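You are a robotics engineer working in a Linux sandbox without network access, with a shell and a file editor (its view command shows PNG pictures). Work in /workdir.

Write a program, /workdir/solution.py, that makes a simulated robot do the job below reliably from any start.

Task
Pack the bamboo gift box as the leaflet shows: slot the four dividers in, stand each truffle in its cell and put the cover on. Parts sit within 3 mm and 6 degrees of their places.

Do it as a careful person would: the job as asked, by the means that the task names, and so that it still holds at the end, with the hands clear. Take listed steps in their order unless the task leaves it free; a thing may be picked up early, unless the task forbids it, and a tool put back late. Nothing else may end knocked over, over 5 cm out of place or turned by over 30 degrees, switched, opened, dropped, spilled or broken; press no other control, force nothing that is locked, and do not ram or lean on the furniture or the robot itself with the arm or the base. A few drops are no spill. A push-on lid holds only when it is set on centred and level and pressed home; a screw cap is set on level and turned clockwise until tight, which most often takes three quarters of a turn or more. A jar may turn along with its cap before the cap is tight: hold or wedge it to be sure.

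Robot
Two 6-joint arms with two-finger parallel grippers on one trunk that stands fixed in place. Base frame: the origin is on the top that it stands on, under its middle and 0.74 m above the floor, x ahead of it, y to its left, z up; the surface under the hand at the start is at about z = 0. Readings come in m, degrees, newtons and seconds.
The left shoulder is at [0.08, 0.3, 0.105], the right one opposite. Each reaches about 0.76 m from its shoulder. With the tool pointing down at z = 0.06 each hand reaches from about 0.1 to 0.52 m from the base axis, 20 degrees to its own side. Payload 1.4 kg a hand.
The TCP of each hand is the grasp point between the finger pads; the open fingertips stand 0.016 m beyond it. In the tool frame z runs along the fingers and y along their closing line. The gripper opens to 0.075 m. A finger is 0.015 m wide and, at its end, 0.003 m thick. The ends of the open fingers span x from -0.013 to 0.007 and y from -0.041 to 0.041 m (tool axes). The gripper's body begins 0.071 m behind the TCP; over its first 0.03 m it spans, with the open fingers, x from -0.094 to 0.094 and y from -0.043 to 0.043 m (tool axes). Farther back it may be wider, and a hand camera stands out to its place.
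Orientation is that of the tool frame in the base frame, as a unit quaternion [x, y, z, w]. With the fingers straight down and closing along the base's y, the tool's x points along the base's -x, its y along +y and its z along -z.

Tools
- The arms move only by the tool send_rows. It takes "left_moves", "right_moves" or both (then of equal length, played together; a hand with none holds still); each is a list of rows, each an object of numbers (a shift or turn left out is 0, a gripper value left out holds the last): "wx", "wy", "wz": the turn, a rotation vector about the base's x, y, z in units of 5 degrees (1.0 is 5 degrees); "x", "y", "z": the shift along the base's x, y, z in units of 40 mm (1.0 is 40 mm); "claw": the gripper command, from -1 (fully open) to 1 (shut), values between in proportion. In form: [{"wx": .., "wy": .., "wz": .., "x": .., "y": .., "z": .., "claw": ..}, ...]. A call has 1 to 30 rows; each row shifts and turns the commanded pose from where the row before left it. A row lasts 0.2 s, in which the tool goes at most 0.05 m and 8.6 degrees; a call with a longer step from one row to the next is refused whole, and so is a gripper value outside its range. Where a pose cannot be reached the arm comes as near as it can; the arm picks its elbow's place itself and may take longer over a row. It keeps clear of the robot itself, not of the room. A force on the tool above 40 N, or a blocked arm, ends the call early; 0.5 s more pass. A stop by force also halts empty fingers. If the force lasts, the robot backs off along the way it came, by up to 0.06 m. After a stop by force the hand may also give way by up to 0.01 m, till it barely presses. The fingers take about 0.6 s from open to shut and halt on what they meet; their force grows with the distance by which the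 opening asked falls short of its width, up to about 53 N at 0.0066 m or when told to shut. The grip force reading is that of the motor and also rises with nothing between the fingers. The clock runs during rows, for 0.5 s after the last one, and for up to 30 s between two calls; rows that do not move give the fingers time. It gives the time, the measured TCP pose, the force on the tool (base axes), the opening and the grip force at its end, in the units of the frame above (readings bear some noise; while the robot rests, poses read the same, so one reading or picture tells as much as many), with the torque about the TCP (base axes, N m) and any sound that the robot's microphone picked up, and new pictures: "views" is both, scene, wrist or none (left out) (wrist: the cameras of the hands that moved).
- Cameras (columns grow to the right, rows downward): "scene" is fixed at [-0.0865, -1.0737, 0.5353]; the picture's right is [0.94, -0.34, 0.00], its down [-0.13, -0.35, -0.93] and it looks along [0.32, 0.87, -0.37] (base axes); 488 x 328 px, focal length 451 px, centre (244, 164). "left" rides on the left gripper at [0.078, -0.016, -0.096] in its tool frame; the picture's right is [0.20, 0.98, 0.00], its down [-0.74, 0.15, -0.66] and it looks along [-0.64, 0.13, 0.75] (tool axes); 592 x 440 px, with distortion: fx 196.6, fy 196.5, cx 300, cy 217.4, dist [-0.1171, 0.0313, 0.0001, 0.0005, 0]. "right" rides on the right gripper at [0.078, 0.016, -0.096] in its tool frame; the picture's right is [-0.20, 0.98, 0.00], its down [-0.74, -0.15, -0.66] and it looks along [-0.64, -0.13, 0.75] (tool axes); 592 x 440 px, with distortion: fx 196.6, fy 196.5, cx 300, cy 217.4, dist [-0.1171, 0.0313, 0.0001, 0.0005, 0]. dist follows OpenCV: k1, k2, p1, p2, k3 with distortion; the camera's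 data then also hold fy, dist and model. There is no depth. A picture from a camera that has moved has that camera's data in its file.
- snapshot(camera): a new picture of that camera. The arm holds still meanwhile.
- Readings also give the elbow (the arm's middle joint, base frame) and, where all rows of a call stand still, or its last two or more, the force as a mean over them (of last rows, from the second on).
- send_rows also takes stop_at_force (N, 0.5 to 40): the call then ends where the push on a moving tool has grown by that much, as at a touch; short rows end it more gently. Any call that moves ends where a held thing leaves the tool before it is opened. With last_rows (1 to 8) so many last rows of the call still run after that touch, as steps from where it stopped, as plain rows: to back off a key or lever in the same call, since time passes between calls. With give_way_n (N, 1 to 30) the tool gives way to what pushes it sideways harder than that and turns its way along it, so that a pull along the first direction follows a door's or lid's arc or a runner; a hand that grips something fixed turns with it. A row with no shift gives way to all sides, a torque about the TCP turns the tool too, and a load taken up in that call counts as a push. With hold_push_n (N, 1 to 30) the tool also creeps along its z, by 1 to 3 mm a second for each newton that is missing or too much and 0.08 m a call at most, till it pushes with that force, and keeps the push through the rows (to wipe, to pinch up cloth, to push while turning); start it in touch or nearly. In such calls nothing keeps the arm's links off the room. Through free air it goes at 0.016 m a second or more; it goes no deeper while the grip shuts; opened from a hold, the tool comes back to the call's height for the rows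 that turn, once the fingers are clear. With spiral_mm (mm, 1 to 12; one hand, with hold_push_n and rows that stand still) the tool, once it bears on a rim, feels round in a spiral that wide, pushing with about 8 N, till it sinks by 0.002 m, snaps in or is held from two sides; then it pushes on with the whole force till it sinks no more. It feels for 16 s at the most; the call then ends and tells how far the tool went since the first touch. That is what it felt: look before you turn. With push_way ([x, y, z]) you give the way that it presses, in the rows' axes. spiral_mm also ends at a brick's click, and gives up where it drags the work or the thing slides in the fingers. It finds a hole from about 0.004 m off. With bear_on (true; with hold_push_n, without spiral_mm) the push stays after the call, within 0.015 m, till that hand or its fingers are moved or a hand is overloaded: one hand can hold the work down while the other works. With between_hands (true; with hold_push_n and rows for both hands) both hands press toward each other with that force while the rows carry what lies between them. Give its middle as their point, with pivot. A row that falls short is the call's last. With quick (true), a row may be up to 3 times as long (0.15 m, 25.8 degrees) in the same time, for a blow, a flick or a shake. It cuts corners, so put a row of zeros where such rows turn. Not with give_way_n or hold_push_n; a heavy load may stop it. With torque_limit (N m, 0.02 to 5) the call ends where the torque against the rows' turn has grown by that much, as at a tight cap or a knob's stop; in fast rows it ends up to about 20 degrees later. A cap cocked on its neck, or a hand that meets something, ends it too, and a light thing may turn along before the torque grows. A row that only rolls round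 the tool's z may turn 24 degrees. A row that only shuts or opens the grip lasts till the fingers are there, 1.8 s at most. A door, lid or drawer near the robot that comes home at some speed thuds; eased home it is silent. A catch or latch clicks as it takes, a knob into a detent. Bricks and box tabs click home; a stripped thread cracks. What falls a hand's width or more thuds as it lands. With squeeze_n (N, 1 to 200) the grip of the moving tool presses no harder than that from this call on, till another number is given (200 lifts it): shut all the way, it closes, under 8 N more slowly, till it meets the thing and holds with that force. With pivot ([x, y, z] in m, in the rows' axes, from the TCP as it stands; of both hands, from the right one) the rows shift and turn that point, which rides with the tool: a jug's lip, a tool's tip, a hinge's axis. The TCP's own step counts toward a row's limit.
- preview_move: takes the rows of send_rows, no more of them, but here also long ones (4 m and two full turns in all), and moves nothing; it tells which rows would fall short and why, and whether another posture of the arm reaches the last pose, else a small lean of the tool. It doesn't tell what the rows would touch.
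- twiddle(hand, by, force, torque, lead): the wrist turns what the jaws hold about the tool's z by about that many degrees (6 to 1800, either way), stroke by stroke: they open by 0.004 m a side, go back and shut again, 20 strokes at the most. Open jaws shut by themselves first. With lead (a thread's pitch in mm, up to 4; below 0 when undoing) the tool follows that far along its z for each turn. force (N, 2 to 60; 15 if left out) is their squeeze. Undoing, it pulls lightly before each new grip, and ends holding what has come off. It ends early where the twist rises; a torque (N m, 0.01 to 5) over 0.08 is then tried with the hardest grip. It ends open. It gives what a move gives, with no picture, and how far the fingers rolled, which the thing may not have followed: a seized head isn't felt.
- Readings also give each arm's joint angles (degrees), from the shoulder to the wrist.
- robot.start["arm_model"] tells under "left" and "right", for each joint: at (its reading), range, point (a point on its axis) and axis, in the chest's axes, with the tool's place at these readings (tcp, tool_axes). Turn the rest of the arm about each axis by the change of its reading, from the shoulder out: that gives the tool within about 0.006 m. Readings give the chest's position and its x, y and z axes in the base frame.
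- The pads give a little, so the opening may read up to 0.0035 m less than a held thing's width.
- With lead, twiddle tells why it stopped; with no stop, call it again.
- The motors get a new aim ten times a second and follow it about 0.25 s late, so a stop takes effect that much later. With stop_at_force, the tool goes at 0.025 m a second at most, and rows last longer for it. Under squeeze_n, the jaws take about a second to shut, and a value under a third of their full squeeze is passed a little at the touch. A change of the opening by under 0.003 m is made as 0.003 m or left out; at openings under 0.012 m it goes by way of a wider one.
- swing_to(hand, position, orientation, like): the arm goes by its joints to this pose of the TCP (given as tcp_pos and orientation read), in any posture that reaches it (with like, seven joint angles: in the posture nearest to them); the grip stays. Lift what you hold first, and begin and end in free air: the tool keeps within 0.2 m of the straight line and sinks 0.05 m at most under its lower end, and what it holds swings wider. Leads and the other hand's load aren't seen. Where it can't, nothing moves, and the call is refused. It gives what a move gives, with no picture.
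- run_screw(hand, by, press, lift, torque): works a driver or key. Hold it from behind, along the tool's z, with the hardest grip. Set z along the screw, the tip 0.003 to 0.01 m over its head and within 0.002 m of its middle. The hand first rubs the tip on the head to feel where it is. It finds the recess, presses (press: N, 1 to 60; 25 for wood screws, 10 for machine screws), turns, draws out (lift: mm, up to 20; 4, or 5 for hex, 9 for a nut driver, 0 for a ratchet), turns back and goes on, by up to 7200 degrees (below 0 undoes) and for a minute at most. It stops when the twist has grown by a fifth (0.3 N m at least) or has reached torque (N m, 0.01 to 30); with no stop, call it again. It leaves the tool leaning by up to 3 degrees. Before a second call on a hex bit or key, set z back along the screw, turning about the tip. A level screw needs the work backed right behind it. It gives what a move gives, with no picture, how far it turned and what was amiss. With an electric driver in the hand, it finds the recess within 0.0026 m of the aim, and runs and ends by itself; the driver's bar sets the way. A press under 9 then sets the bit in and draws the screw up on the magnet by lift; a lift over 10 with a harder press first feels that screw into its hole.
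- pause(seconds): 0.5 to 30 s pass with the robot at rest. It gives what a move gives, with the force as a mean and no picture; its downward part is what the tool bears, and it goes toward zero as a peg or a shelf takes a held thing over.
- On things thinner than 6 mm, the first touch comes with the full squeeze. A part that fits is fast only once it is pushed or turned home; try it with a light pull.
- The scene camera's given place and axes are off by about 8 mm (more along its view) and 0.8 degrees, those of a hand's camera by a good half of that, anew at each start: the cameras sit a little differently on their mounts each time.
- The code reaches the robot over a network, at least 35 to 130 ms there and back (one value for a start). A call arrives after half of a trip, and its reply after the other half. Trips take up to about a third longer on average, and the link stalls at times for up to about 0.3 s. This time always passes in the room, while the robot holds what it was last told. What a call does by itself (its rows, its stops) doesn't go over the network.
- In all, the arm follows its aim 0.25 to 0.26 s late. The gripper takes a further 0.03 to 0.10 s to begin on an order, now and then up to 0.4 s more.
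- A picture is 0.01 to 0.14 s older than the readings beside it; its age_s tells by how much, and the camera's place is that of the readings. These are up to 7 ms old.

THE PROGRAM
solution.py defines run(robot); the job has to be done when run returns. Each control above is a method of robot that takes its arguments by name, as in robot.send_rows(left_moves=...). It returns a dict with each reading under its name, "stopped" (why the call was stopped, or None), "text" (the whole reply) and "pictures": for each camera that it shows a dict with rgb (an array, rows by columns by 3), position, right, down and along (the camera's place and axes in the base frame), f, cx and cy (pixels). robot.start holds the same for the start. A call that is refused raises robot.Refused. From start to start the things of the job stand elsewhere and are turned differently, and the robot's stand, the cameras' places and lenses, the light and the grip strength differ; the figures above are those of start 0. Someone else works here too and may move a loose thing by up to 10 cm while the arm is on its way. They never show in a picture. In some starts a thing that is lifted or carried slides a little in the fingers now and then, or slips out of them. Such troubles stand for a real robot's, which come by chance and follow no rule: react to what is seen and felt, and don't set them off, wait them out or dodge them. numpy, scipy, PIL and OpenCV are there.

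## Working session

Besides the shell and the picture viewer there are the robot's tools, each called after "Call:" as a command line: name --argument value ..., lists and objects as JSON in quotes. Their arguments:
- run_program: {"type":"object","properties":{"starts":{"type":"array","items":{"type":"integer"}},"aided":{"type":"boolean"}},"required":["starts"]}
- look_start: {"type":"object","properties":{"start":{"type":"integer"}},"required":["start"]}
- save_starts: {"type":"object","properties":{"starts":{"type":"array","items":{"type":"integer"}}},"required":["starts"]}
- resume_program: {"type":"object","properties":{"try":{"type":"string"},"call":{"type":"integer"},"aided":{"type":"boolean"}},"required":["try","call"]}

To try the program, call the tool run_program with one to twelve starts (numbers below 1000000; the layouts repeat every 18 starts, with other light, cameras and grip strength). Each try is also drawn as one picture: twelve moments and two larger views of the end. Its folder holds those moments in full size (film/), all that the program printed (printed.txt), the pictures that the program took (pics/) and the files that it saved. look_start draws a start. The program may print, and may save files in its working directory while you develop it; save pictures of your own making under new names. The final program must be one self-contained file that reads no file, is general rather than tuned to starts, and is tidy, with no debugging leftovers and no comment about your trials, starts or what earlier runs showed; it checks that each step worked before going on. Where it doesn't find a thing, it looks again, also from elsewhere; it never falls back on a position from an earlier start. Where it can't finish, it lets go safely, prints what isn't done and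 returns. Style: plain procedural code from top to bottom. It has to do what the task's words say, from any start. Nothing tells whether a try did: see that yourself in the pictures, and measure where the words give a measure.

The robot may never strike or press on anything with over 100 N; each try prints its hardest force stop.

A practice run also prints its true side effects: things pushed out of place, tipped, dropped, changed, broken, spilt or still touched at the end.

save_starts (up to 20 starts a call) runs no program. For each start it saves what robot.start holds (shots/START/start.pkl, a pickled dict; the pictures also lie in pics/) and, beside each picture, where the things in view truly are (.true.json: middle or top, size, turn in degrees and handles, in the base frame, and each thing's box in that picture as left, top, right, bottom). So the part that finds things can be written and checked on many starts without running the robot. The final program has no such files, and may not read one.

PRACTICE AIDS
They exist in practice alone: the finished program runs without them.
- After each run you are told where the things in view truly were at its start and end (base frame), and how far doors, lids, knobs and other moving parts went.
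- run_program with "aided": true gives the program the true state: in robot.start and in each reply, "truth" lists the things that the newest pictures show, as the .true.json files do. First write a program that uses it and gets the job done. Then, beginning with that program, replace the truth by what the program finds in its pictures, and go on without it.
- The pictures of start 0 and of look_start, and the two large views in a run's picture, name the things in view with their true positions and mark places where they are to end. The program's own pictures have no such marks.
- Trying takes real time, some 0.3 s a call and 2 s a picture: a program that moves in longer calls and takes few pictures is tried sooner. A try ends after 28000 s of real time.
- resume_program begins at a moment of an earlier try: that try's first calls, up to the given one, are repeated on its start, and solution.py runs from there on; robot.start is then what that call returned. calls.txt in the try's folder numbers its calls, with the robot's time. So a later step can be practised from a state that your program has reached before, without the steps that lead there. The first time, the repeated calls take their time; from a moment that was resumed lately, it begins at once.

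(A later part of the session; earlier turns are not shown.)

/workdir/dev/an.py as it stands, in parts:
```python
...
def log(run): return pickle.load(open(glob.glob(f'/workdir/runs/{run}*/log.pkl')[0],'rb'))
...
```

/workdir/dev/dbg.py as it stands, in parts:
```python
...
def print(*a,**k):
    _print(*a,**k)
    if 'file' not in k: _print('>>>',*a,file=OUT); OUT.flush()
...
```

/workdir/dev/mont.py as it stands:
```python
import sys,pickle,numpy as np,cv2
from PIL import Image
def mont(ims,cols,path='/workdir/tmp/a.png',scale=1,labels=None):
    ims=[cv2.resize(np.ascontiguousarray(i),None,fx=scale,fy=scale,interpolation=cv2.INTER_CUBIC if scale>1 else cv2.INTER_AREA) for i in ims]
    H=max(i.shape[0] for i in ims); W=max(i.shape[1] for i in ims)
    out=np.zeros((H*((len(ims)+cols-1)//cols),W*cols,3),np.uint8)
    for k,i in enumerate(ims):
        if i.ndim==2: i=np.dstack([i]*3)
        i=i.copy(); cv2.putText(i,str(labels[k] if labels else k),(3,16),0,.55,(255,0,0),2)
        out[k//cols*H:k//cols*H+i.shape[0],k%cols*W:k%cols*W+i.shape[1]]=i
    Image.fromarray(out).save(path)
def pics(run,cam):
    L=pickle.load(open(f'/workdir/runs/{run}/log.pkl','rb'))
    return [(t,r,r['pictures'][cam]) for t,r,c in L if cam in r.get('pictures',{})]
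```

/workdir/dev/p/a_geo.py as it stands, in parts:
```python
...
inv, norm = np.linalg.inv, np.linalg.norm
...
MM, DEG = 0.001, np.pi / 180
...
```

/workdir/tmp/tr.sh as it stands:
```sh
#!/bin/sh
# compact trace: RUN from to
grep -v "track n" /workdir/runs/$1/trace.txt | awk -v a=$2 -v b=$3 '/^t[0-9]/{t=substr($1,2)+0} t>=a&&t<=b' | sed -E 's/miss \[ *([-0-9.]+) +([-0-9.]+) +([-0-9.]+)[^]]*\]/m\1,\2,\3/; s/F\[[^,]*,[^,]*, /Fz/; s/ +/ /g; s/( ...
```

```bash
cd /workdir; tmp/tr.sh 025_start0 690 1015 | grep -E "see_again|grip .* 23|set_aside x1.* [23][0-9]\.?[0-9]? ?\]|>>>" | awk '/see_again/{l=$0; next} {if(l)print l; l=""; print}'; python - <<'E'
exec(open('/workdir/dev/an.py').read())
L=log('025_start0'); last=None
for k,e in enumerate(L):
    if 690<e['time']<1272:
        p=[t for t in e['truth'] if 'pink' in t['name']]; w=[t for t in e['truth'] if 'white' in t['name'] and norm(np.array(t['centre'][:2])-(.295,.041))<.015]
        if e['tag'].startswith(('pick_truffle','set_aside')): print(k,e['time'],e['tag'][:9],e['hand'][0],'lean %.0f'%(np.arccos(-e['tool'][2,2])/DEG),p and (p[0]['centre'],p[0]['tilt']),w and w[0]['centre'])
E
```

```text
 see_again pink pic230 [ 72.1 -64.9 13.2] d[-2.6 2.7 -1.1] tilt 65 s1.61
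t703.4 c731 grip right 23 -> 25.5 force 1.3
t717.4 c740 set_aside x1 to [172.8 5.2 34.2] m-0.4,0.,0.4 Fz1.6] w25.5 
 see_again pink pic238 [176.1 14.5 13. ] d[-1.9 0.6 0. ] tilt 79 s1.63
t751.3 c767 grip right 23 -> 24.1 force 3.8
t759.0 c775 set_aside x1 to [173.4 4.1 30. ] m-0.9,-0.7,0.3 Fz0.9] w24.1 
 see_again pink pic245 [165.9 21.5 13. ] d[ 0.3 -1.4 0. ] tilt 81 s1.64
t780.3 c794 grip left 23 -> 23.8 force 6.8
t790.4 c802 set_aside x1 to [173.2 11.8 29.9] m-0.5,0.,0.4 Fz6.3] w23.8 
 see_again pink pic253 [163.4 1.2 13. ] d[ 0.2 -0.6 0. ] tilt 92 s1.64
t815.5 c828 grip left 23 -> 23.8 force 5.9
t822.7 c836 set_aside x1 to [175.2 13. 30.4] m-0.4,-0.8,1. Fz7.0] w23.8 
 see_again pink pic261 [156.7 4.6 13. ] d[-0.1 0.7 0. ] tilt 92 s1.63
t847.3 c861 grip left 23 -> 25.2 force 2.7
t854.7 c869 set_aside x1 to [174.7 12.7 30.7] m-0.6,-0.8,-0. Fz5.3] w25.2 
 see_again pink pic269 [160. 5.5 13.1] d[ 1.1 -0.8 0.1] tilt 94 s1.64
t880.5 c895 grip left 23 -> 25.5 force 1.1
t887.8 c903 set_aside x1 to [174.2 12.4 30.4] m-0.3,-0.2,0.3 Fz1.9] w25.5 
 see_again pink pic274 [151.5 -4.2 13. ] d[-18.5 -14.2 -1. ] tilt 84 s1.56
>>> Trouble: there is no way to take the pink truffle
 see_again white pic292 [478.7 41.9 14. ] d[-1. -0.7 0. ] tilt 0 s1.52
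t972.6 c962 grip left 23 -> 25.2 force 2.1
t981.7 c970 set_aside x1 to [182. -99.5 31.8] m0.6,1.6,1.9 Fz2.2] w25.2 
 see_again white pic299 [ 164.4 -106.1 14. ] d[-0.2 0.5 0. ] tilt 0 s1.57
t998.1 c990 grip left 23 -> 25.5 force 2.4
231 703.4 pick_truf r lean 30 ([0.076, -0.067, 0.014], 0) [0.291, 0.041, 0.022]
232 714.2 set_aside r lean 33 ([0.171, 0.013, 0.078], 62) [0.291, 0.041, 0.022]
233 717.4 set_aside r lean 33 ([0.17, 0.012, 0.023], 62) [0.291, 0.041, 0.022]
234 718.4 set_aside r lean 33 ([0.169, 0.008, 0.014], 84) [0.291, 0.041, 0.022]
239 751.3 pick_truf r lean 17 ([0.178, 0.016, 0.013], 84) [0.291, 0.041, 0.022]
240 755.8 set_aside r lean 33 ([0.17, 0.012, 0.079], 100) [0.291, 0.041, 0.022]
241 759.0 set_aside r lean 33 ([0.171, 0.012, 0.02], 100) [0.291, 0.041, 0.022]
242 760.0 set_aside r lean 33 ([0.165, 0.023, 0.013], 84) [0.291, 0.041, 0.022]
246 780.3 pick_truf l lean 15 ([0.167, 0.024, 0.013], 85) [0.291, 0.041, 0.022]
247 787.1 set_aside l lean 32 ([0.169, 0.01, 0.079], 99) [0.291, 0.041, 0.022]
248 790.4 set_aside l lean 33 ([0.169, 0.011, 0.02], 100) [0.295, 0.041, 0.022]
249 792.3 set_aside l lean 33 ([0.165, -0.001, 0.013], 95) [0.296, 0.041, 0.022]
254 815.5 pick_truf l lean 24 ([0.163, 0.002, 0.013], 94) [0.296, 0.041, 0.022]
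255 819.5 set_aside l lean 32 ([0.169, 0.011, 0.078], 102) [0.296, 0.041, 0.022]
256 822.7 set_aside l lean 33 ([0.168, 0.012, 0.022], 104) [0.297, 0.041, 0.022]
257 824.6 set_aside l lean 33 ([0.156, 0.005, 0.013], 95) [0.299, 0.041, 0.022]
262 847.3 pick_truf l lean 30 ([0.157, 0.004, 0.013], 95) [0.299, 0.041, 0.022]
263 851.5 set_aside l lean 33 ([0.168, 0.01, 0.079], 102) [0.299, 0.041, 0.022]
264 854.7 set_aside l lean 33 ([0.167, 0.011, 0.022], 102) [0.299, 0.041, 0.022]
265 856.6 set_aside l lean 33 ([0.16, 0.005, 0.013], 95) [0.299, 0.041, 0.022]
270 880.5 pick_truf l lean 25 ([0.159, 0.008, 0.013], 95) [0.299, 0.041, 0.022]
271 884.6 set_aside l lean 32 ([0.168, 0.012, 0.077], 102) [0.299, 0.041, 0.022]
272 887.8 set_aside l lean 33 ([0.168, 0.01, 0.02], 103) [0.299, 0.041, 0.022]
273 888.8 set_aside l lean 33 ([0.157, -0.004, 0.014], 84) [0.299, 0.041, 0.022]
293 972.6 pick_truf l lean 16 ([0.155, 0.0, 0.014], 84) [0.299, 0.041, 0.022]
294 978.5 set_aside l lean 16 ([0.155, 0.0, 0.014], 84) [0.299, 0.041, 0.022]
295 981.7 set_aside l lean 16 ([0.155, 0.0, 0.014], 84) [0.299, 0.041, 0.022]
296 982.7 set_aside l lean 16 ([0.155, 0.0, 0.014], 84) [0.299, 0.041, 0.022]
300 998.1 pick_truf l lean 0 ([0.155, 0.0, 0.014], 84) [0.299, 0.041, 0.022]
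310 1030.8 pick_truf l lean 0 ([0.155, 0.0, 0.014], 84) [0.299, 0.041, 0.022]
322 1078.5 pick_truf r lean 38 ([0.155, 0.0, 0.014], 84) [0.299, 0.041, 0.022]
323 1085.7 set_aside r lean 33 ([0.155, 0.0, 0.014], 84) [0.299, 0.041, 0.022]
324 1088.9 set_aside r lean 33 ([0.155, 0.0, 0.014], 84) [0.299, 0.041, 0.022]
325 1090.2 set_aside r lean 33 ([0.155, 0.0, 0.014], 84) [0.299, 0.041, 0.022]
335 1171.3 pick_truf r lean 4 ([0.155, 0.0, 0.014], 84) [0.299, 0.041, 0.022]
336 1178.1 set_aside r lean 33 ([0.155, 0.0, 0.014], 84) [0.299, 0.041, 0.022]
356 1259.1 pick_truf r lean 33 ([0.155, 0.0, 0.014], 84) [0.299, 0.041, 0.022]
357 1264.6 set_aside r lean 32 ([0.155, 0.0, 0.014], 84) [0.299, 0.041, 0.022]
358 1269.7 set_aside r lean 33 ([0.155, 0.0, 0.014], 84) [0.299, 0.041, 0.022]
359 1270.8 set_aside r lean 33 ([0.155, 0.0, 0.014], 84) [0.299, 0.041, 0.022]
```

```bash
cd /workdir/dev; cat mk; wc -l p/*; cat p/a_geo* p/b_arm*
```

```text
#!/bin/sh
cd /workdir/dev; python build.py $(ls p | sed 's/.py//' | grep -v '^z' | paste -sd,) "$@"
   83 p/a_geo.py
  212 p/b_arm.py
   85 p/c_pic.py
  147 p/d_track.py
  131 p/e_find.py
  262 p/f_truffle.py
  143 p/g_go.py
   68 p/h_plan.py
   94 p/i_strip.py
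  220 p/j_pack.py
   63 p/k_cover.py
   35 p/m_main.py
 1543 total
import cv2
import numpy as np
from scipy.ndimage import gaussian_filter1d, map_coordinates, maximum_filter1d
from scipy.optimize import least_squares
from scipy.spatial.transform import Rotation

inv, norm = np.linalg.inv, np.linalg.norm
HANDS = ("left", "right")
MM, DEG = 0.001, np.pi / 180


class Trouble(Exception):
    """A step that can't be carried through."""


# ---------------------------------------------------------------- poses and cameras

def twist(x):
    """The 4 x 4 pose for a shift and a rotation vector; also for a list of them."""
    x = np.asarray(x, float)
    pose = np.zeros(x.shape[:-1] + (4, 4))
    pose[..., :3, :3] = Rotation.from_rotvec(x[..., 3:]).as_matrix()
    pose[..., :3, 3], pose[..., 3, 3] = x[..., :3], 1
    return pose


def untwist(pose):
    return np.concatenate([pose[..., :3, 3], Rotation.from_matrix(pose[..., :3, :3]).as_rotvec()], -1)


def shift(x=0.0, y=0.0, z=0.0, yaw=0.0):
    return twist([x, y, z, 0, 0, yaw])


def frame(axes, position):
    return twist(np.r_[position, Rotation.from_matrix(np.transpose(axes)).as_rotvec()])


def pointing(position, yaw, lean=0.0):
    """A tool pose with the fingers down; they lean toward the direction yaw, away from the camera."""
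    return shift(*position, yaw) @ twist([0, 0, 0, 0, np.pi - lean, 0])


def apply(pose, points):
    return np.asarray(points) @ pose[:3, :3].T + pose[:3, 3]


def adjoint(pose):
    turn = pose[:3, :3]
    return np.block([[turn, np.cross(pose[:3, 3], turn.T).T], [np.zeros((3, 3)), turn]])


def yaw_of(pose):
    return np.arctan2(pose[1, 0], pose[0, 0])


def wrap(angle, period=2 * np.pi):
    return (angle + period / 2) % period - period / 2


def project(picture, points):
    """Pixels of points that are given in the camera's frame."""
    depth = np.maximum(points[..., 2], MM)
    x, y = points[..., 0] / depth, points[..., 1] / depth
    k1, k2, p1, p2, k3 = picture["dist"]
    r = np.minimum(x * x + y * y, 6)
    gain = 1 + r * (k1 + r * (k2 + r * k3))
    return np.stack([picture["cx"] + picture["f"] * (x * gain + 2 * p1 * x * y + p2 * (r + 2 * x * x)),
                     picture["cy"] + picture["fy"] * (y * gain + 2 * p2 * x * y + p1 * (r + 2 * y * y))], -1)


def rays(picture, pixels):
    """Unit directions through pixels, in the camera's frame."""
    lens = np.array([[picture["f"], 0, picture["cx"]], [0, picture["fy"], picture["cy"]], [0, 0, 1]])
    flat = cv2.undistortPointsIter(np.reshape(pixels, (-1, 1, 2)).astype(float), lens,
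                                   np.array(picture["dist"], float), None, None, (3, 50, 1e-9))[:, 0]
    way = np.c_[flat, np.ones(len(flat))]
    return way / norm(way, axis=1, keepdims=True)


def sample(image, pixels):
    at = np.moveaxis(pixels[..., ::-1], -1, 0)
    return np.stack([map_coordinates(image[..., c], at, order=1, mode="nearest") for c in range(image.shape[2])], -1)
# ---------------------------------------------------------------- arms and their errors
# One Kalman filter holds how each link of each arm truly sits, and where box, stand and cover lie on the table.

JOINTS = [0, 1, 3, 4, 5, 6]
ERRORS = {"left": slice(0, 48), "right": slice(48, 96)}
PLACES = {"box": slice(96, 99), "stand": slice(99, 102), "cover": slice(102, 105)}
PLAY = np.r_[[0.6 * MM] * 3, [0.2 * DEG] * 3]
FRICTION = np.array([0.05, 0.1, 0.1, 0.5, 0.3, 0.5]) * DEG
ARMS, WORLD = {}, {}


def tool_reading(reply, hand):
    return twist(np.r_[reply[hand + "_tcp_pos"], Rotation.from_quat(reply[hand + "_orientation"]).as_rotvec()])


def camera_reading(picture):
    return frame([picture["right"], picture["down"], picture["along"]], picture["position"])


def set_up(robot):
    WORLD.update(robot=robot, state=np.zeros(105), spread=np.eye(105), found=set(),
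                 waiting=list(STAND_SLOTS), slotted=0, filled=set(), loose=[], failed=[], taken=None, covered=False)
    for hand in HANDS:
        model, start = robot.start["arm_model"][hand], robot.start
        points = np.add(model["point"], start["chest position"])[JOINTS]
        axes = np.array(model["axis"])[JOINTS]
        mount = inv(tool_reading(start, hand)) @ camera_reading(start["pictures"][hand])
        ARMS[hand] = dict(
            base=points[0], steps=[shift(*step) for step in np.diff(points, axis=0, prepend=0)],
            axes=axes / norm(axes, axis=1, keepdims=True),
            tool=frame(model["tool_axes"], np.add(model["tcp"], start["chest position"]) - points[-1]),
            limits=(np.array(model["range"]) - np.c_[model["at"]])[JOINTS] * DEG,
            mount=mount, eye=mount, angles=np.zeros(6), aim=np.zeros(6), sag=np.zeros(6))
        sigma = np.tile(np.r_[[4 * MM] * 3, [0.02] * 3], (8, 1))
        sigma[0], sigma[3, 4], sigma[5, 5] = np.r_[[12 * MM] * 3, [0.01] * 3], 0.07, 0.05
        sigma[6], sigma[7] = np.r_[[5 * MM] * 3, [0.007] * 3], PLAY
        WORLD["spread"][ERRORS[hand], ERRORS[hand]] = np.diag(sigma.ravel() ** 2)
    note(robot.start)


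def note(reply):
    """Takes over a reply's readings."""
    WORLD["reply"] = reply
    for hand, arm in ARMS.items():
        arm["angles"] = solve(hand, tool_reading(reply, hand), true=False, angles=arm["angles"])[0][0]
        arm["width"], arm["force"] = reply[hand + "_grip_width"], reply[hand + "_gripper_force"]
    return reply


def links(hand, angles=None, true=True):
    """Frames of the six joints, the camera (twice) and the tool: as they truly lie, or as they are read."""
    arm = ARMS[hand]
    angles = arm["angles"] if angles is None else angles
    errors = twist(WORLD["state"][ERRORS[hand]].reshape(8, 6) * true)
    pose, frames = np.tile(np.eye(4), angles.shape[:-1] + (1, 1)), []
    for j in range(6):
        frames.append(pose @ arm["steps"][j] @ errors[j])
        pose = frames[-1] @ twist(angles[..., j, None] * np.r_[0, 0, 0, arm["axes"][j]])
    camera = pose @ arm["tool"] @ arm["mount"] @ errors[6] @ errors[7]
    return frames + [camera, camera, camera @ inv(arm["eye" if true else "mount"])]


def tool_pose(hand):
    return links(hand)[-1]


def solve(hand, goals, true=True, angles=None):
    """Joint angles for tool poses, and how far each set stays within the joints' ranges (below 0: out of reach)."""
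    arm, goals = ARMS[hand], np.reshape(goals, (-1, 4, 4))
    if angles is None:
        angles = np.zeros((len(goals), 6))
        wrist = goals[:, :3, 3] - 0.15 * goals[:, :3, 2] - arm["base"]
        angles[:, 0] = np.arctan2(wrist[:, 1], wrist[:, 0]) * arm["axes"][0, 2]
        angles[:, 5] = wrap(np.arctan2(-goals[:, 0, 1], goals[:, 1, 1]) - angles[:, 0] * arm["axes"][0, 2])
        angles[:, 5] *= arm["axes"][5, 2]
    angles = np.array(angles, ndmin=2)
    for _ in range(30):
        frames = links(hand, angles, true)
        tool = frames[-1]
        miss = np.c_[(goals - tool)[:, :3, 3], untwist(goals @ inv(tool))[:, 3:]]
        if np.abs(miss).max() < 1e-5:
            break
        axes = np.stack([frames[j][:, :3, :3] @ arm["axes"][j] for j in range(6)], 1)
        levers = np.stack([(tool - frames[j])[:, :3, 3] for j in range(6)], 1)
        slope = np.concatenate([np.cross(axes, levers), axes], 2)
        step = np.linalg.solve(slope @ slope.transpose(0, 2, 1) + 1e-5 * np.eye(6), slope @ miss[..., None])[..., 0]
        angles = wrap(angles + step / np.maximum(1, np.abs(step).max(1, keepdims=True) / 0.4))
    margin = np.minimum(angles - arm["limits"][:, 0], arm["limits"][:, 1] - angles).min(1)
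    return angles, np.where(np.abs(miss).max(1) < MM, margin, -1)


def place_of(name):
    x, y, yaw = WORLD["state"][PLACES[name]]
    return shift(x, y, 0, yaw)


def loosen(name, distance, angle):
    """Allows for a thing having been moved."""
    WORLD["spread"][PLACES[name], PLACES[name]] += np.diag([distance, distance, angle]) ** 2


def camera_of(picture):
    return links(picture["hand"], picture["angles"])[7]


def expect(picture, name):
    """A thing's pose as the picture should show it, and how that depends on the filter's state."""
    frames, place = links(picture["hand"], picture["angles"]), place_of(name)
    slope = np.zeros((6, 105))
    slope[:, ERRORS[picture["hand"]]] = np.hstack([-adjoint(inv(place) @ link) for link in frames[:8]])
    slope[:, PLACES[name]] = adjoint(shift(yaw=-yaw_of(place)))[:, [0, 1, 5]]
    return inv(frames[7]) @ place, slope


def renew_play(hand):
    """The last of an arm's errors is the play of its joints, which is new after each move."""
    play = slice(ERRORS[hand].stop - 6, ERRORS[hand].stop)
    WORLD["state"][play] = WORLD["spread"][play] = WORLD["spread"][:, play] = 0
    WORLD["spread"][play, play] = np.diag(PLAY ** 2)


def learn(picture, name, seen, weight):
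    """Corrects the filter by a thing's pose as a picture shows it."""
    before, spread = WORLD["state"], WORLD["spread"]
    noise = inv(weight + np.eye(6))
    for _ in range(3):
        expected, slope = expect(picture, name)
        gain = spread @ slope.T @ inv(slope @ spread @ slope.T + noise)
        WORLD["state"] = before + gain @ (untwist(inv(expected) @ seen) + slope @ (WORLD["state"] - before))
    keep = np.eye(105) - gain @ slope
    WORLD["spread"] = keep @ spread @ keep.T + gain @ noise @ gain.T


# ---------------------------------------------------------------- moving

def bearing_of(hand, point):
    x, y = point[:2] - ARMS[hand]["base"][:2]
    return np.arctan2(y, x)


def eased(hand, goal):
    """The pose, leaned outward as far as the arm needs in order to reach it."""
    bearing = bearing_of(hand, goal[:3, 3])
    leans = np.outer(np.arange(0, 50, 3) * DEG, [0, 0, 0, np.sin(bearing), -np.cos(bearing), 0])
    goals = shift(*goal[:3, 3]) @ twist(leans) @ shift(*-goal[:3, 3]) @ goal
    return goals[np.argmax(solve(hand, goals)[1] > 3 * DEG)]


def way_to(hand, start, end, stride):
    """Tool poses from one posture to another, as they are read; the way curves round the arm's base."""
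    poses, base = links(hand, np.linspace(start, end, 41), true=False)[-1], ARMS[hand]["base"]
    x, y, z = (poses[[0, -1], :3, 3] - base).T
    radius, bearing, height = np.linspace(*np.c_[np.hypot(x, y), np.arctan2(y, x), z], 41).T
    places = base + np.c_[radius * np.cos(bearing), radius * np.sin(bearing), height]
    steps = np.c_[norm(np.diff(places, axis=0), axis=1) / stride,
                  norm(untwist(poses[1:] @ inv(poses[:-1]))[:, 3:], axis=1) / (6 * DEG)]
    shares = np.linspace(0, 1, int(40 * steps.max()) + 2)[1:]
    poses = links(hand, start + np.outer(shares, end - start), true=False)[-1]
    poses[:, :3, 3] = np.transpose([np.interp(shares * 40, np.arange(41), column) for column in places.T])
    return poses


def rows_along(poses):
    steps = np.c_[np.diff(poses[:, :3, 3], axis=0) / (40 * MM), untwist(poses[1:] @ inv(poses[:-1]))[:, 3:] / (5 * DEG)]
    return [dict(zip(("x", "y", "z", "wx", "wy", "wz"), map(float, step))) for step in steps]


def send(hand, rows, **options):
    for first in range(0, len(rows), 30):
        reply = note(WORLD["robot"].send_rows(**{hand + "_moves": rows[first:first + 30]}, **options))
        if reply["stopped"]:
            break
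    return reply


def step_to(hand, goal, stride, **options):
    """One pass toward a true tool pose. Each joint is led on by as much as its friction holds it back."""
    arm = ARMS[hand]
    (end,), (margin,) = solve(hand, goal)
    if margin < 0:
        raise Trouble("a pose is out of the %s arm's reach" % hand)
    lead = arm["sag"] + FRICTION * np.tanh((end - arm["angles"]) / (0.2 * DEG))
    poses = way_to(hand, arm["angles"] + lead, end + lead, stride)
    aim = links(hand, arm["aim"], true=False)[-1]
    if norm(arm["aim"] - arm["angles"] - lead) > 2.2 * DEG:
        poses = np.concatenate([way_to(hand, arm["aim"], arm["angles"] + lead, 20 * MM), poses])
    reply = send(hand, rows_along(np.concatenate([[aim], poses])) + [{"x": 0.0}], **options)
    if reply["stopped"] or "out of reach" in reply["text"]:
        arm["aim"] = arm["angles"] + arm["sag"]
    else:
        arm["aim"] = end + lead
        arm["sag"] = arm["sag"] + 0.5 * np.clip(end - arm["angles"], -0.5 * DEG, 0.5 * DEG)
    return reply


def off_by(hand, goal):
    """How far the tool is from a pose; a turn counts about as much as it moves the end of a divider."""
    miss = untwist(inv(tool_pose(hand)) @ goal)
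    return max(norm(miss[:2]), abs(miss[2]) / 1.5, 0.06 * norm(miss[3:]))


def move(hand, goal, within=1.0, stride=35 * MM, **options):
    """Moves to a true tool pose, and corrects up to four times till the tool is within that distance of it."""
    for _ in range(5):
        reply = step_to(hand, goal, stride, **options)
        if reply["stopped"] or off_by(hand, goal) < within:
            break
    return reply


def grip(hand, width, **options):
    send(hand, [{"claw": float(1 - width / (37.5 * MM))}], **options)
```

```bash
cd /workdir/dev; cat p/c_pic* p/d_track*
```

```text
# ---------------------------------------------------------------- pictures

# Corners of a finger (y from its pad outward) and of the gripper's body, in the tool's frame.
FINGER = np.array([(x, y, z) for xs, thick, z in (((-7, 6), 3, 16), ((-22, 6), 8, 1), ((-45, 6), 17, -24),
                                                   ((-65, 6), 29, -46), ((-65, 6), 29, -70))
                   for x in xs for y in (0, thick)]) * MM
BODY = np.array([(x, y, z) for x in (-60, 7) for y in (-50, 50) for z in (-61, -90)]) * MM
FINGERTIPS = np.array([[6, -39, 16], [6, 39, 16]]) * MM


def fingers(width, corners=FINGER):
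    return [(corners + [0, width / 2, 0]) * [1, side, 1] for side in (-1, 1)]


def look(hand):
    """A picture from the hand's camera, with the posture it was taken in; "image" is in units of the table's colour."""
    picture, arm = dict(WORLD["robot"].snapshot(camera=hand)["pictures"][hand]), ARMS[hand]
    arm["angles"] = solve(hand, camera_reading(picture) @ inv(arm["mount"]), False, arm["angles"])[0][0]
    renew_play(hand)
    picture.update(hand=hand, angles=arm["angles"], width=arm["width"])
    return prepare(picture)


def prepare(picture):
    some = picture["rgb"][:220:3, ::3].reshape(-1, 3) + 1.0
    warmth = np.log(some[:, 0] / some[:, 2])
    table = (some.min(1) > 80) & (some.max(1) < 252) & (np.abs(warmth - 0.17) < 0.22)
    picture["image"] = (picture["rgb"] / np.median(some[table] if table.sum() > 50 else some, 0)).astype(np.float32)
    mask_hand(picture)
    return picture


def mask_hand(picture):
    """Marks the pixels that the hand itself fills."""
    mask, to_camera = np.zeros(picture["rgb"].shape[:2], np.uint8), inv(ARMS[picture["hand"]]["eye"])
    for part in fingers(picture["width"]) + [BODY]:
        for first in range(0, len(part) - 4, 4) if len(part) > 8 else (0,):
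            corners = project(picture, apply(to_camera, part[first:first + 8]))
            cv2.fillConvexPoly(mask, cv2.convexHull(corners.round().astype(np.int32)), 1)
    mask[330:] = 1
    picture["mask"] = cv2.dilate(mask, np.ones((7, 7))) > 0


def find_fingertips(pictures):
    """Measures where the camera sits on the hand, from the open fingertips, which are dark in all its pictures."""
    arm, picture = ARMS[pictures[0]["hand"]], pictures[0]
    grey = np.percentile([one["rgb"].mean(2) for one in pictures], 75, axis=0).astype(np.float32)
    tips = []
    for u, v in project(picture, apply(inv(arm["mount"]), FINGERTIPS)).astype(int):
        patch = cv2.resize(grey[v - 28:v + 36, u - 26:u + 26], None, fx=6, fy=6, interpolation=cv2.INTER_CUBIC)
        labels = cv2.connectedComponents((patch < np.percentile(patch, (3, 70)).mean()).astype(np.uint8))[1]
        rows, columns = np.nonzero(labels == np.bincount(labels[-1], labels[-1] > 0).argmax())
        tips.append([(columns[rows < rows.min() + 9].mean() - 2.5) / 6 + u - 26, (rows.min() - 3) / 6 + v - 28])
    offset = least_squares(lambda x: (project(picture, apply(inv(shift(*x) @ arm["mount"]), FINGERTIPS)) - tips).ravel(),
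                           np.zeros(3)).x
    arm["eye"] = shift(*offset) @ arm["mount"]
    for one in pictures:
        mask_hand(one)


def in_view(picture, points):
    """Pixels of points in the camera's frame, and whether each lies in the picture and clear of the hand."""
    pixels, size = project(picture, points), np.array(picture["mask"].shape[::-1])
    good = (points[..., 2] > 0.03) & (norm(points[..., :2], axis=-1) < 2 * points[..., 2])
    good &= (np.abs(pixels - size / 2) < size / 2 - 3).all(-1)
    good[good] = ~picture["mask"][pixels[good][:, 1].astype(int), pixels[good][:, 0].astype(int)]
    return pixels, good


def from_above(picture, camera, height, middle, half, cell):
    """The picture laid flat at that height: colours, what is in view, and the cells' places (rows along y)."""
    steps = np.arange(-round(half / cell), round(half / cell) + 1) * cell
    places = np.stack([*np.meshgrid(middle[0] + steps, middle[1] + steps), np.full((len(steps),) * 2, height)], -1)
    pixels, good = in_view(picture, apply(inv(camera), places))
    return cv2.remap(picture["image"], pixels.astype(np.float32), None, cv2.INTER_LINEAR), good, places


def hues(colours):
    """How much warmer than the table colours are (red over blue), and how much redder (red over green)."""
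    logs = np.log(np.maximum(colours, 0) + 0.03)
    return logs[..., 0] - logs[..., 2], logs[..., 0] - logs[..., 1]


def ramp(value, low, high):
    return np.clip((value - low) / (high - low), 0, 1)
# ---------------------------------------------------------------- seeing things with straight edges
# Such a thing is a list of blocks (low corner, high corner, material); its pose is fitted to the edges in a picture.

TABLE, WOOD, STRIP, GOLD, SLOT, OTHER = range(6)
SHADES = np.array([[1, 1, 1], [1, 1, 1], [0.95, 0.7, 0.5], [0.5, 0.32, 0.18], [1.15, 1.08, 0.95], [0.66, 0.59, 0.44],
                   [0.72, 0.56, 0.2], [0.6, 0.46, 0.15], [0.35, 0.22, 0.12], [0.35, 0.22, 0.12], [0, 0, 0], [0, 0, 0]])
FLOOR, RIM, PITCH = 8 * MM, 26 * MM, 49 * MM
STRIP_HALF, STRIP_HEIGHT = 75.5 * MM, 18 * MM
STAND_SLOTS, STAND_TOP = np.array([-54, -18, 18, 54]) * MM, 30 * MM
COVER_TOP = 40 * MM


def block(x, y, z, material):
    """Ranges are in mm."""
    return np.r_[np.transpose([x, y, z]).ravel() * MM, material]


def turned(blocks, quarters):
    """The blocks, turned about z by each of these numbers of quarter turns."""
    result = []
    for turn in (shift(yaw=q * np.pi / 2).round() for q in quarters):
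        for one in blocks:
            corners = apply(turn, one[:6].reshape(2, 3))
            result.append(np.r_[corners.min(0), corners.max(0), one[6]])
    return result


def strip_block(y, bottom):
    return block((-75, 75), (y / MM - 1.5, y / MM + 1.5), (bottom / MM, bottom / MM + 18.02), STRIP)


BOX = [block((-88, 88), (-88, 88), (0, 8), WOOD)] + turned(
    [block((72, 80), (-80, 80), (8, 26), WOOD)]
    + [block((71.99, 76), (y - 3.8, y + 3.8), (24, 26.01), SLOT) for y in (-24.5, 24.5)], range(4))
STAND = turned([block((43, 57), (-68, 68), (0, 19), WOOD)], (0, 2)) + [block((-43, 43), (-6, 6), (0, 6), WOOD)]
COVER = turned([block((79.4, 84), (-84, 84), (37.2, 40), GOLD)], range(4))


def cast(blocks, eye, ways):
    """What rays meet: the face's row in SHADES, and its distance."""
    ways = np.where(np.abs(ways) < 1e-9, 1e-9, ways)[:, None]
    one, other = (blocks[:, :3] - eye) / ways, (blocks[:, 3:6] - eye) / ways
    near = np.minimum(one, other)
    distance = near.max(2)
    distance[(distance > np.maximum(one, other).min(2)) | (distance < 0)] = 9
    first = np.arange(len(ways)), distance.argmin(1)
    face = 2 * blocks[first[1], 6].astype(int) + (near[first].argmax(1) < 2)
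    return np.where(distance[first] < 9, face, TABLE), distance[first]


def outline(blocks, gap=4 * MM):
    """Points along all edges of the blocks, and the edges' directions."""
    points, ways = [], []
    for one in blocks[blocks[:, 6] != OTHER]:
        for axis in range(3):
            count, u, v = round((one[axis + 3] - one[axis]) / gap), (axis + 1) % 3, (axis + 2) % 3
            for i, j in ((0, 0), (0, 3), (3, 0), (3, 3)):
                edge = np.zeros((count, 3))
                edge[:, axis] = np.interp(np.arange(count) + 0.5, (0, count), one[[axis, axis + 3]])
                edge[:, u], edge[:, v] = one[u + i], one[v + j]
                points.append(edge)
                ways.append(np.tile(np.eye(3)[axis], (count, 1)))
    return np.vstack(points), np.vstack(ways)


def tones(colours):
    """Brightness and warmth."""
    return np.stack([colours.mean(-1), 2 * (colours[..., 0] - colours[..., 2])], -1)


def visible_edges(picture, pose, blocks, edges):
    """The edge points that should show, with their pixels, normals and the step in tone across them."""
    pixels, good = in_view(picture, apply(pose, edges[0]))
    points, ways, pixels = edges[0][good], edges[1][good], pixels[good]
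    if not len(points):
        return points, pixels, pixels, pixels
    along = project(picture, apply(pose, points + ways * 1e-4)) - pixels
    length = norm(along, axis=1)
    normals, eye = along[:, ::-1] * [-1, 1] / length[:, None], inv(pose)[:3, 3]
    faces, distances = np.array([cast(blocks, eye, rays(picture, pixels + normals * side) @ pose[:3, :3])
                                 for side in (-1.6, -0.1, 0.1, 1.6)]).transpose(1, 0, 2)
    faces = faces.astype(int)
    steps = tones(SHADES[faces[2]]) - tones(SHADES[faces[1]])
    good = (norm(steps, axis=1) > 0.1) & (distances[1:3].min(0) > norm(points - eye, axis=1) - 2 * MM)
    good &= (length > 0.04) & (faces[0] == faces[1]) & (faces[2] == faces[3]) & (faces.max(0) < 2 * OTHER)
    return points[good], pixels[good], normals[good], steps[good]


def edge_slopes(picture, pose, points, normals):
    """How far edge points move along their normals for a twist of the pose."""
    pixels = project(picture, apply(pose, points))
    return np.stack([((project(picture, apply(pose @ nudge, points)) - pixels) * normals).sum(1) * 1e5
                     for nudge in twist(np.eye(6) * 1e-5)], 1)


def edge_profiles(picture, pixels, normals, steps, offsets):
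    """Along each normal: the strength of the expected step, and how much it looks like that step (0 to 1)."""
    across = pixels[:, None] + normals[:, None] * offsets[:, None]
    along = (normals[:, ::-1] * [1, -1])[:, None]
    tone = tones(np.mean([sample(picture["image"], across + along * k) for k in (-1, 0, 1)], 0))
    spacing, size = offsets[1] - offsets[0], norm(steps, axis=1)[:, None]
    change = gaussian_filter1d(tone, 0.6 / spacing, axis=1, order=1) / spacing
    strength = (change * steps[:, None]).sum(2) / size
    alike = np.clip((strength / (norm(change, axis=2) + 1e-6) - 0.5) / 0.3, 0, 1)
    return strength, alike * np.clip(strength / (tone[..., 0] + 0.15) / (0.12 * size), 0, 1)


def track(picture, guess, blocks, spread):
    """A thing's pose in the camera's frame near a guess, the share of its edges that fit, and the pose's weight."""
    blocks, pose, prior = np.array(blocks), guess, inv(spread)
    edges, chance = outline(blocks), np.random.default_rng(0)
    for scale in (1, 0.4, 0.15):
        points, pixels, normals, steps = visible_edges(picture, pose, blocks, edges)
        if len(points) < 20:
            return pose, 0, np.zeros((6, 6))
        slopes, root = edge_slopes(picture, pose, points, normals), np.linalg.cholesky(spread) * scale
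        reach = np.clip(2.5 * np.percentile(norm(slopes @ root, axis=1), 90), 4, 40).round()
        fits = edge_profiles(picture, pixels, normals, steps, np.arange(-reach, reach + 0.1, 0.5))[1]
        fits[:, [0, -1]] = 0
        so_far, middle, rows = untwist(inv(guess) @ pose), np.zeros(6), np.arange(len(points))
        for _ in range(7):
            blur = np.median(norm(slopes @ root, axis=1))
            soft = gaussian_filter1d(maximum_filter1d(fits, int(blur * 0.6) * 2 + 1, axis=1), 1 + blur * 0.4, axis=1)
            tries = middle + chance.standard_normal((1200, 6)) @ root.T
            scores = soft[rows, np.clip((tries @ slopes.T + reach) * 2 + 0.5, 0, 4 * reach).astype(int)].mean(1)
            best = tries[np.argsort(0.003 * ((tries + so_far) @ prior * (tries + so_far)).sum(1) - scores)[:40]]
            middle, root = best.mean(0), np.linalg.cholesky(1.3 * np.cov(best.T) + spread * (scale / 100) ** 2)
        pose = pose @ twist(middle)
    offsets = np.arange(-4, 4.1, 0.25)
    for _ in range(3):
        points, pixels, normals, steps = visible_edges(picture, pose, blocks, edges)
        if len(points) < 20:
            return pose, 0, np.zeros((6, 6))
        strength, fits = edge_profiles(picture, pixels, normals, steps, offsets)
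        peaks = (strength >= np.roll(strength, 1, 1)) & (strength >= np.roll(strength, -1, 1)) & (abs(offsets) < 2.6)
        scores, rows = peaks * strength * fits * np.exp(-offsets ** 2 / 6), np.arange(len(points))
        at = np.clip(scores.argmax(1), 1, len(offsets) - 2)
        low, top, high = (strength[rows, at + k] for k in (-1, 0, 1))
        quality = fits[rows, at] * (scores[rows, at] > 0)
        found = (offsets[at] + 0.125 * (low - high) / np.minimum(low - 2 * top + high, -1e-9)) * (quality > 0)
        slopes, so_far, step = edge_slopes(picture, pose, points, normals), untwist(inv(guess) @ pose), np.zeros(6)
        for _ in range(8):
            left = found - slopes @ step
            weighted = slopes.T * quality / (1 + (left / 0.6) ** 2) ** 2 / 1.5 ** 2
            step = np.linalg.solve(weighted @ slopes + prior, weighted @ found - prior @ so_far)
        pose = pose @ twist(step)
    return pose, np.mean((quality > 0.4) & (np.abs(left) < 1)), weighted @ slopes
```

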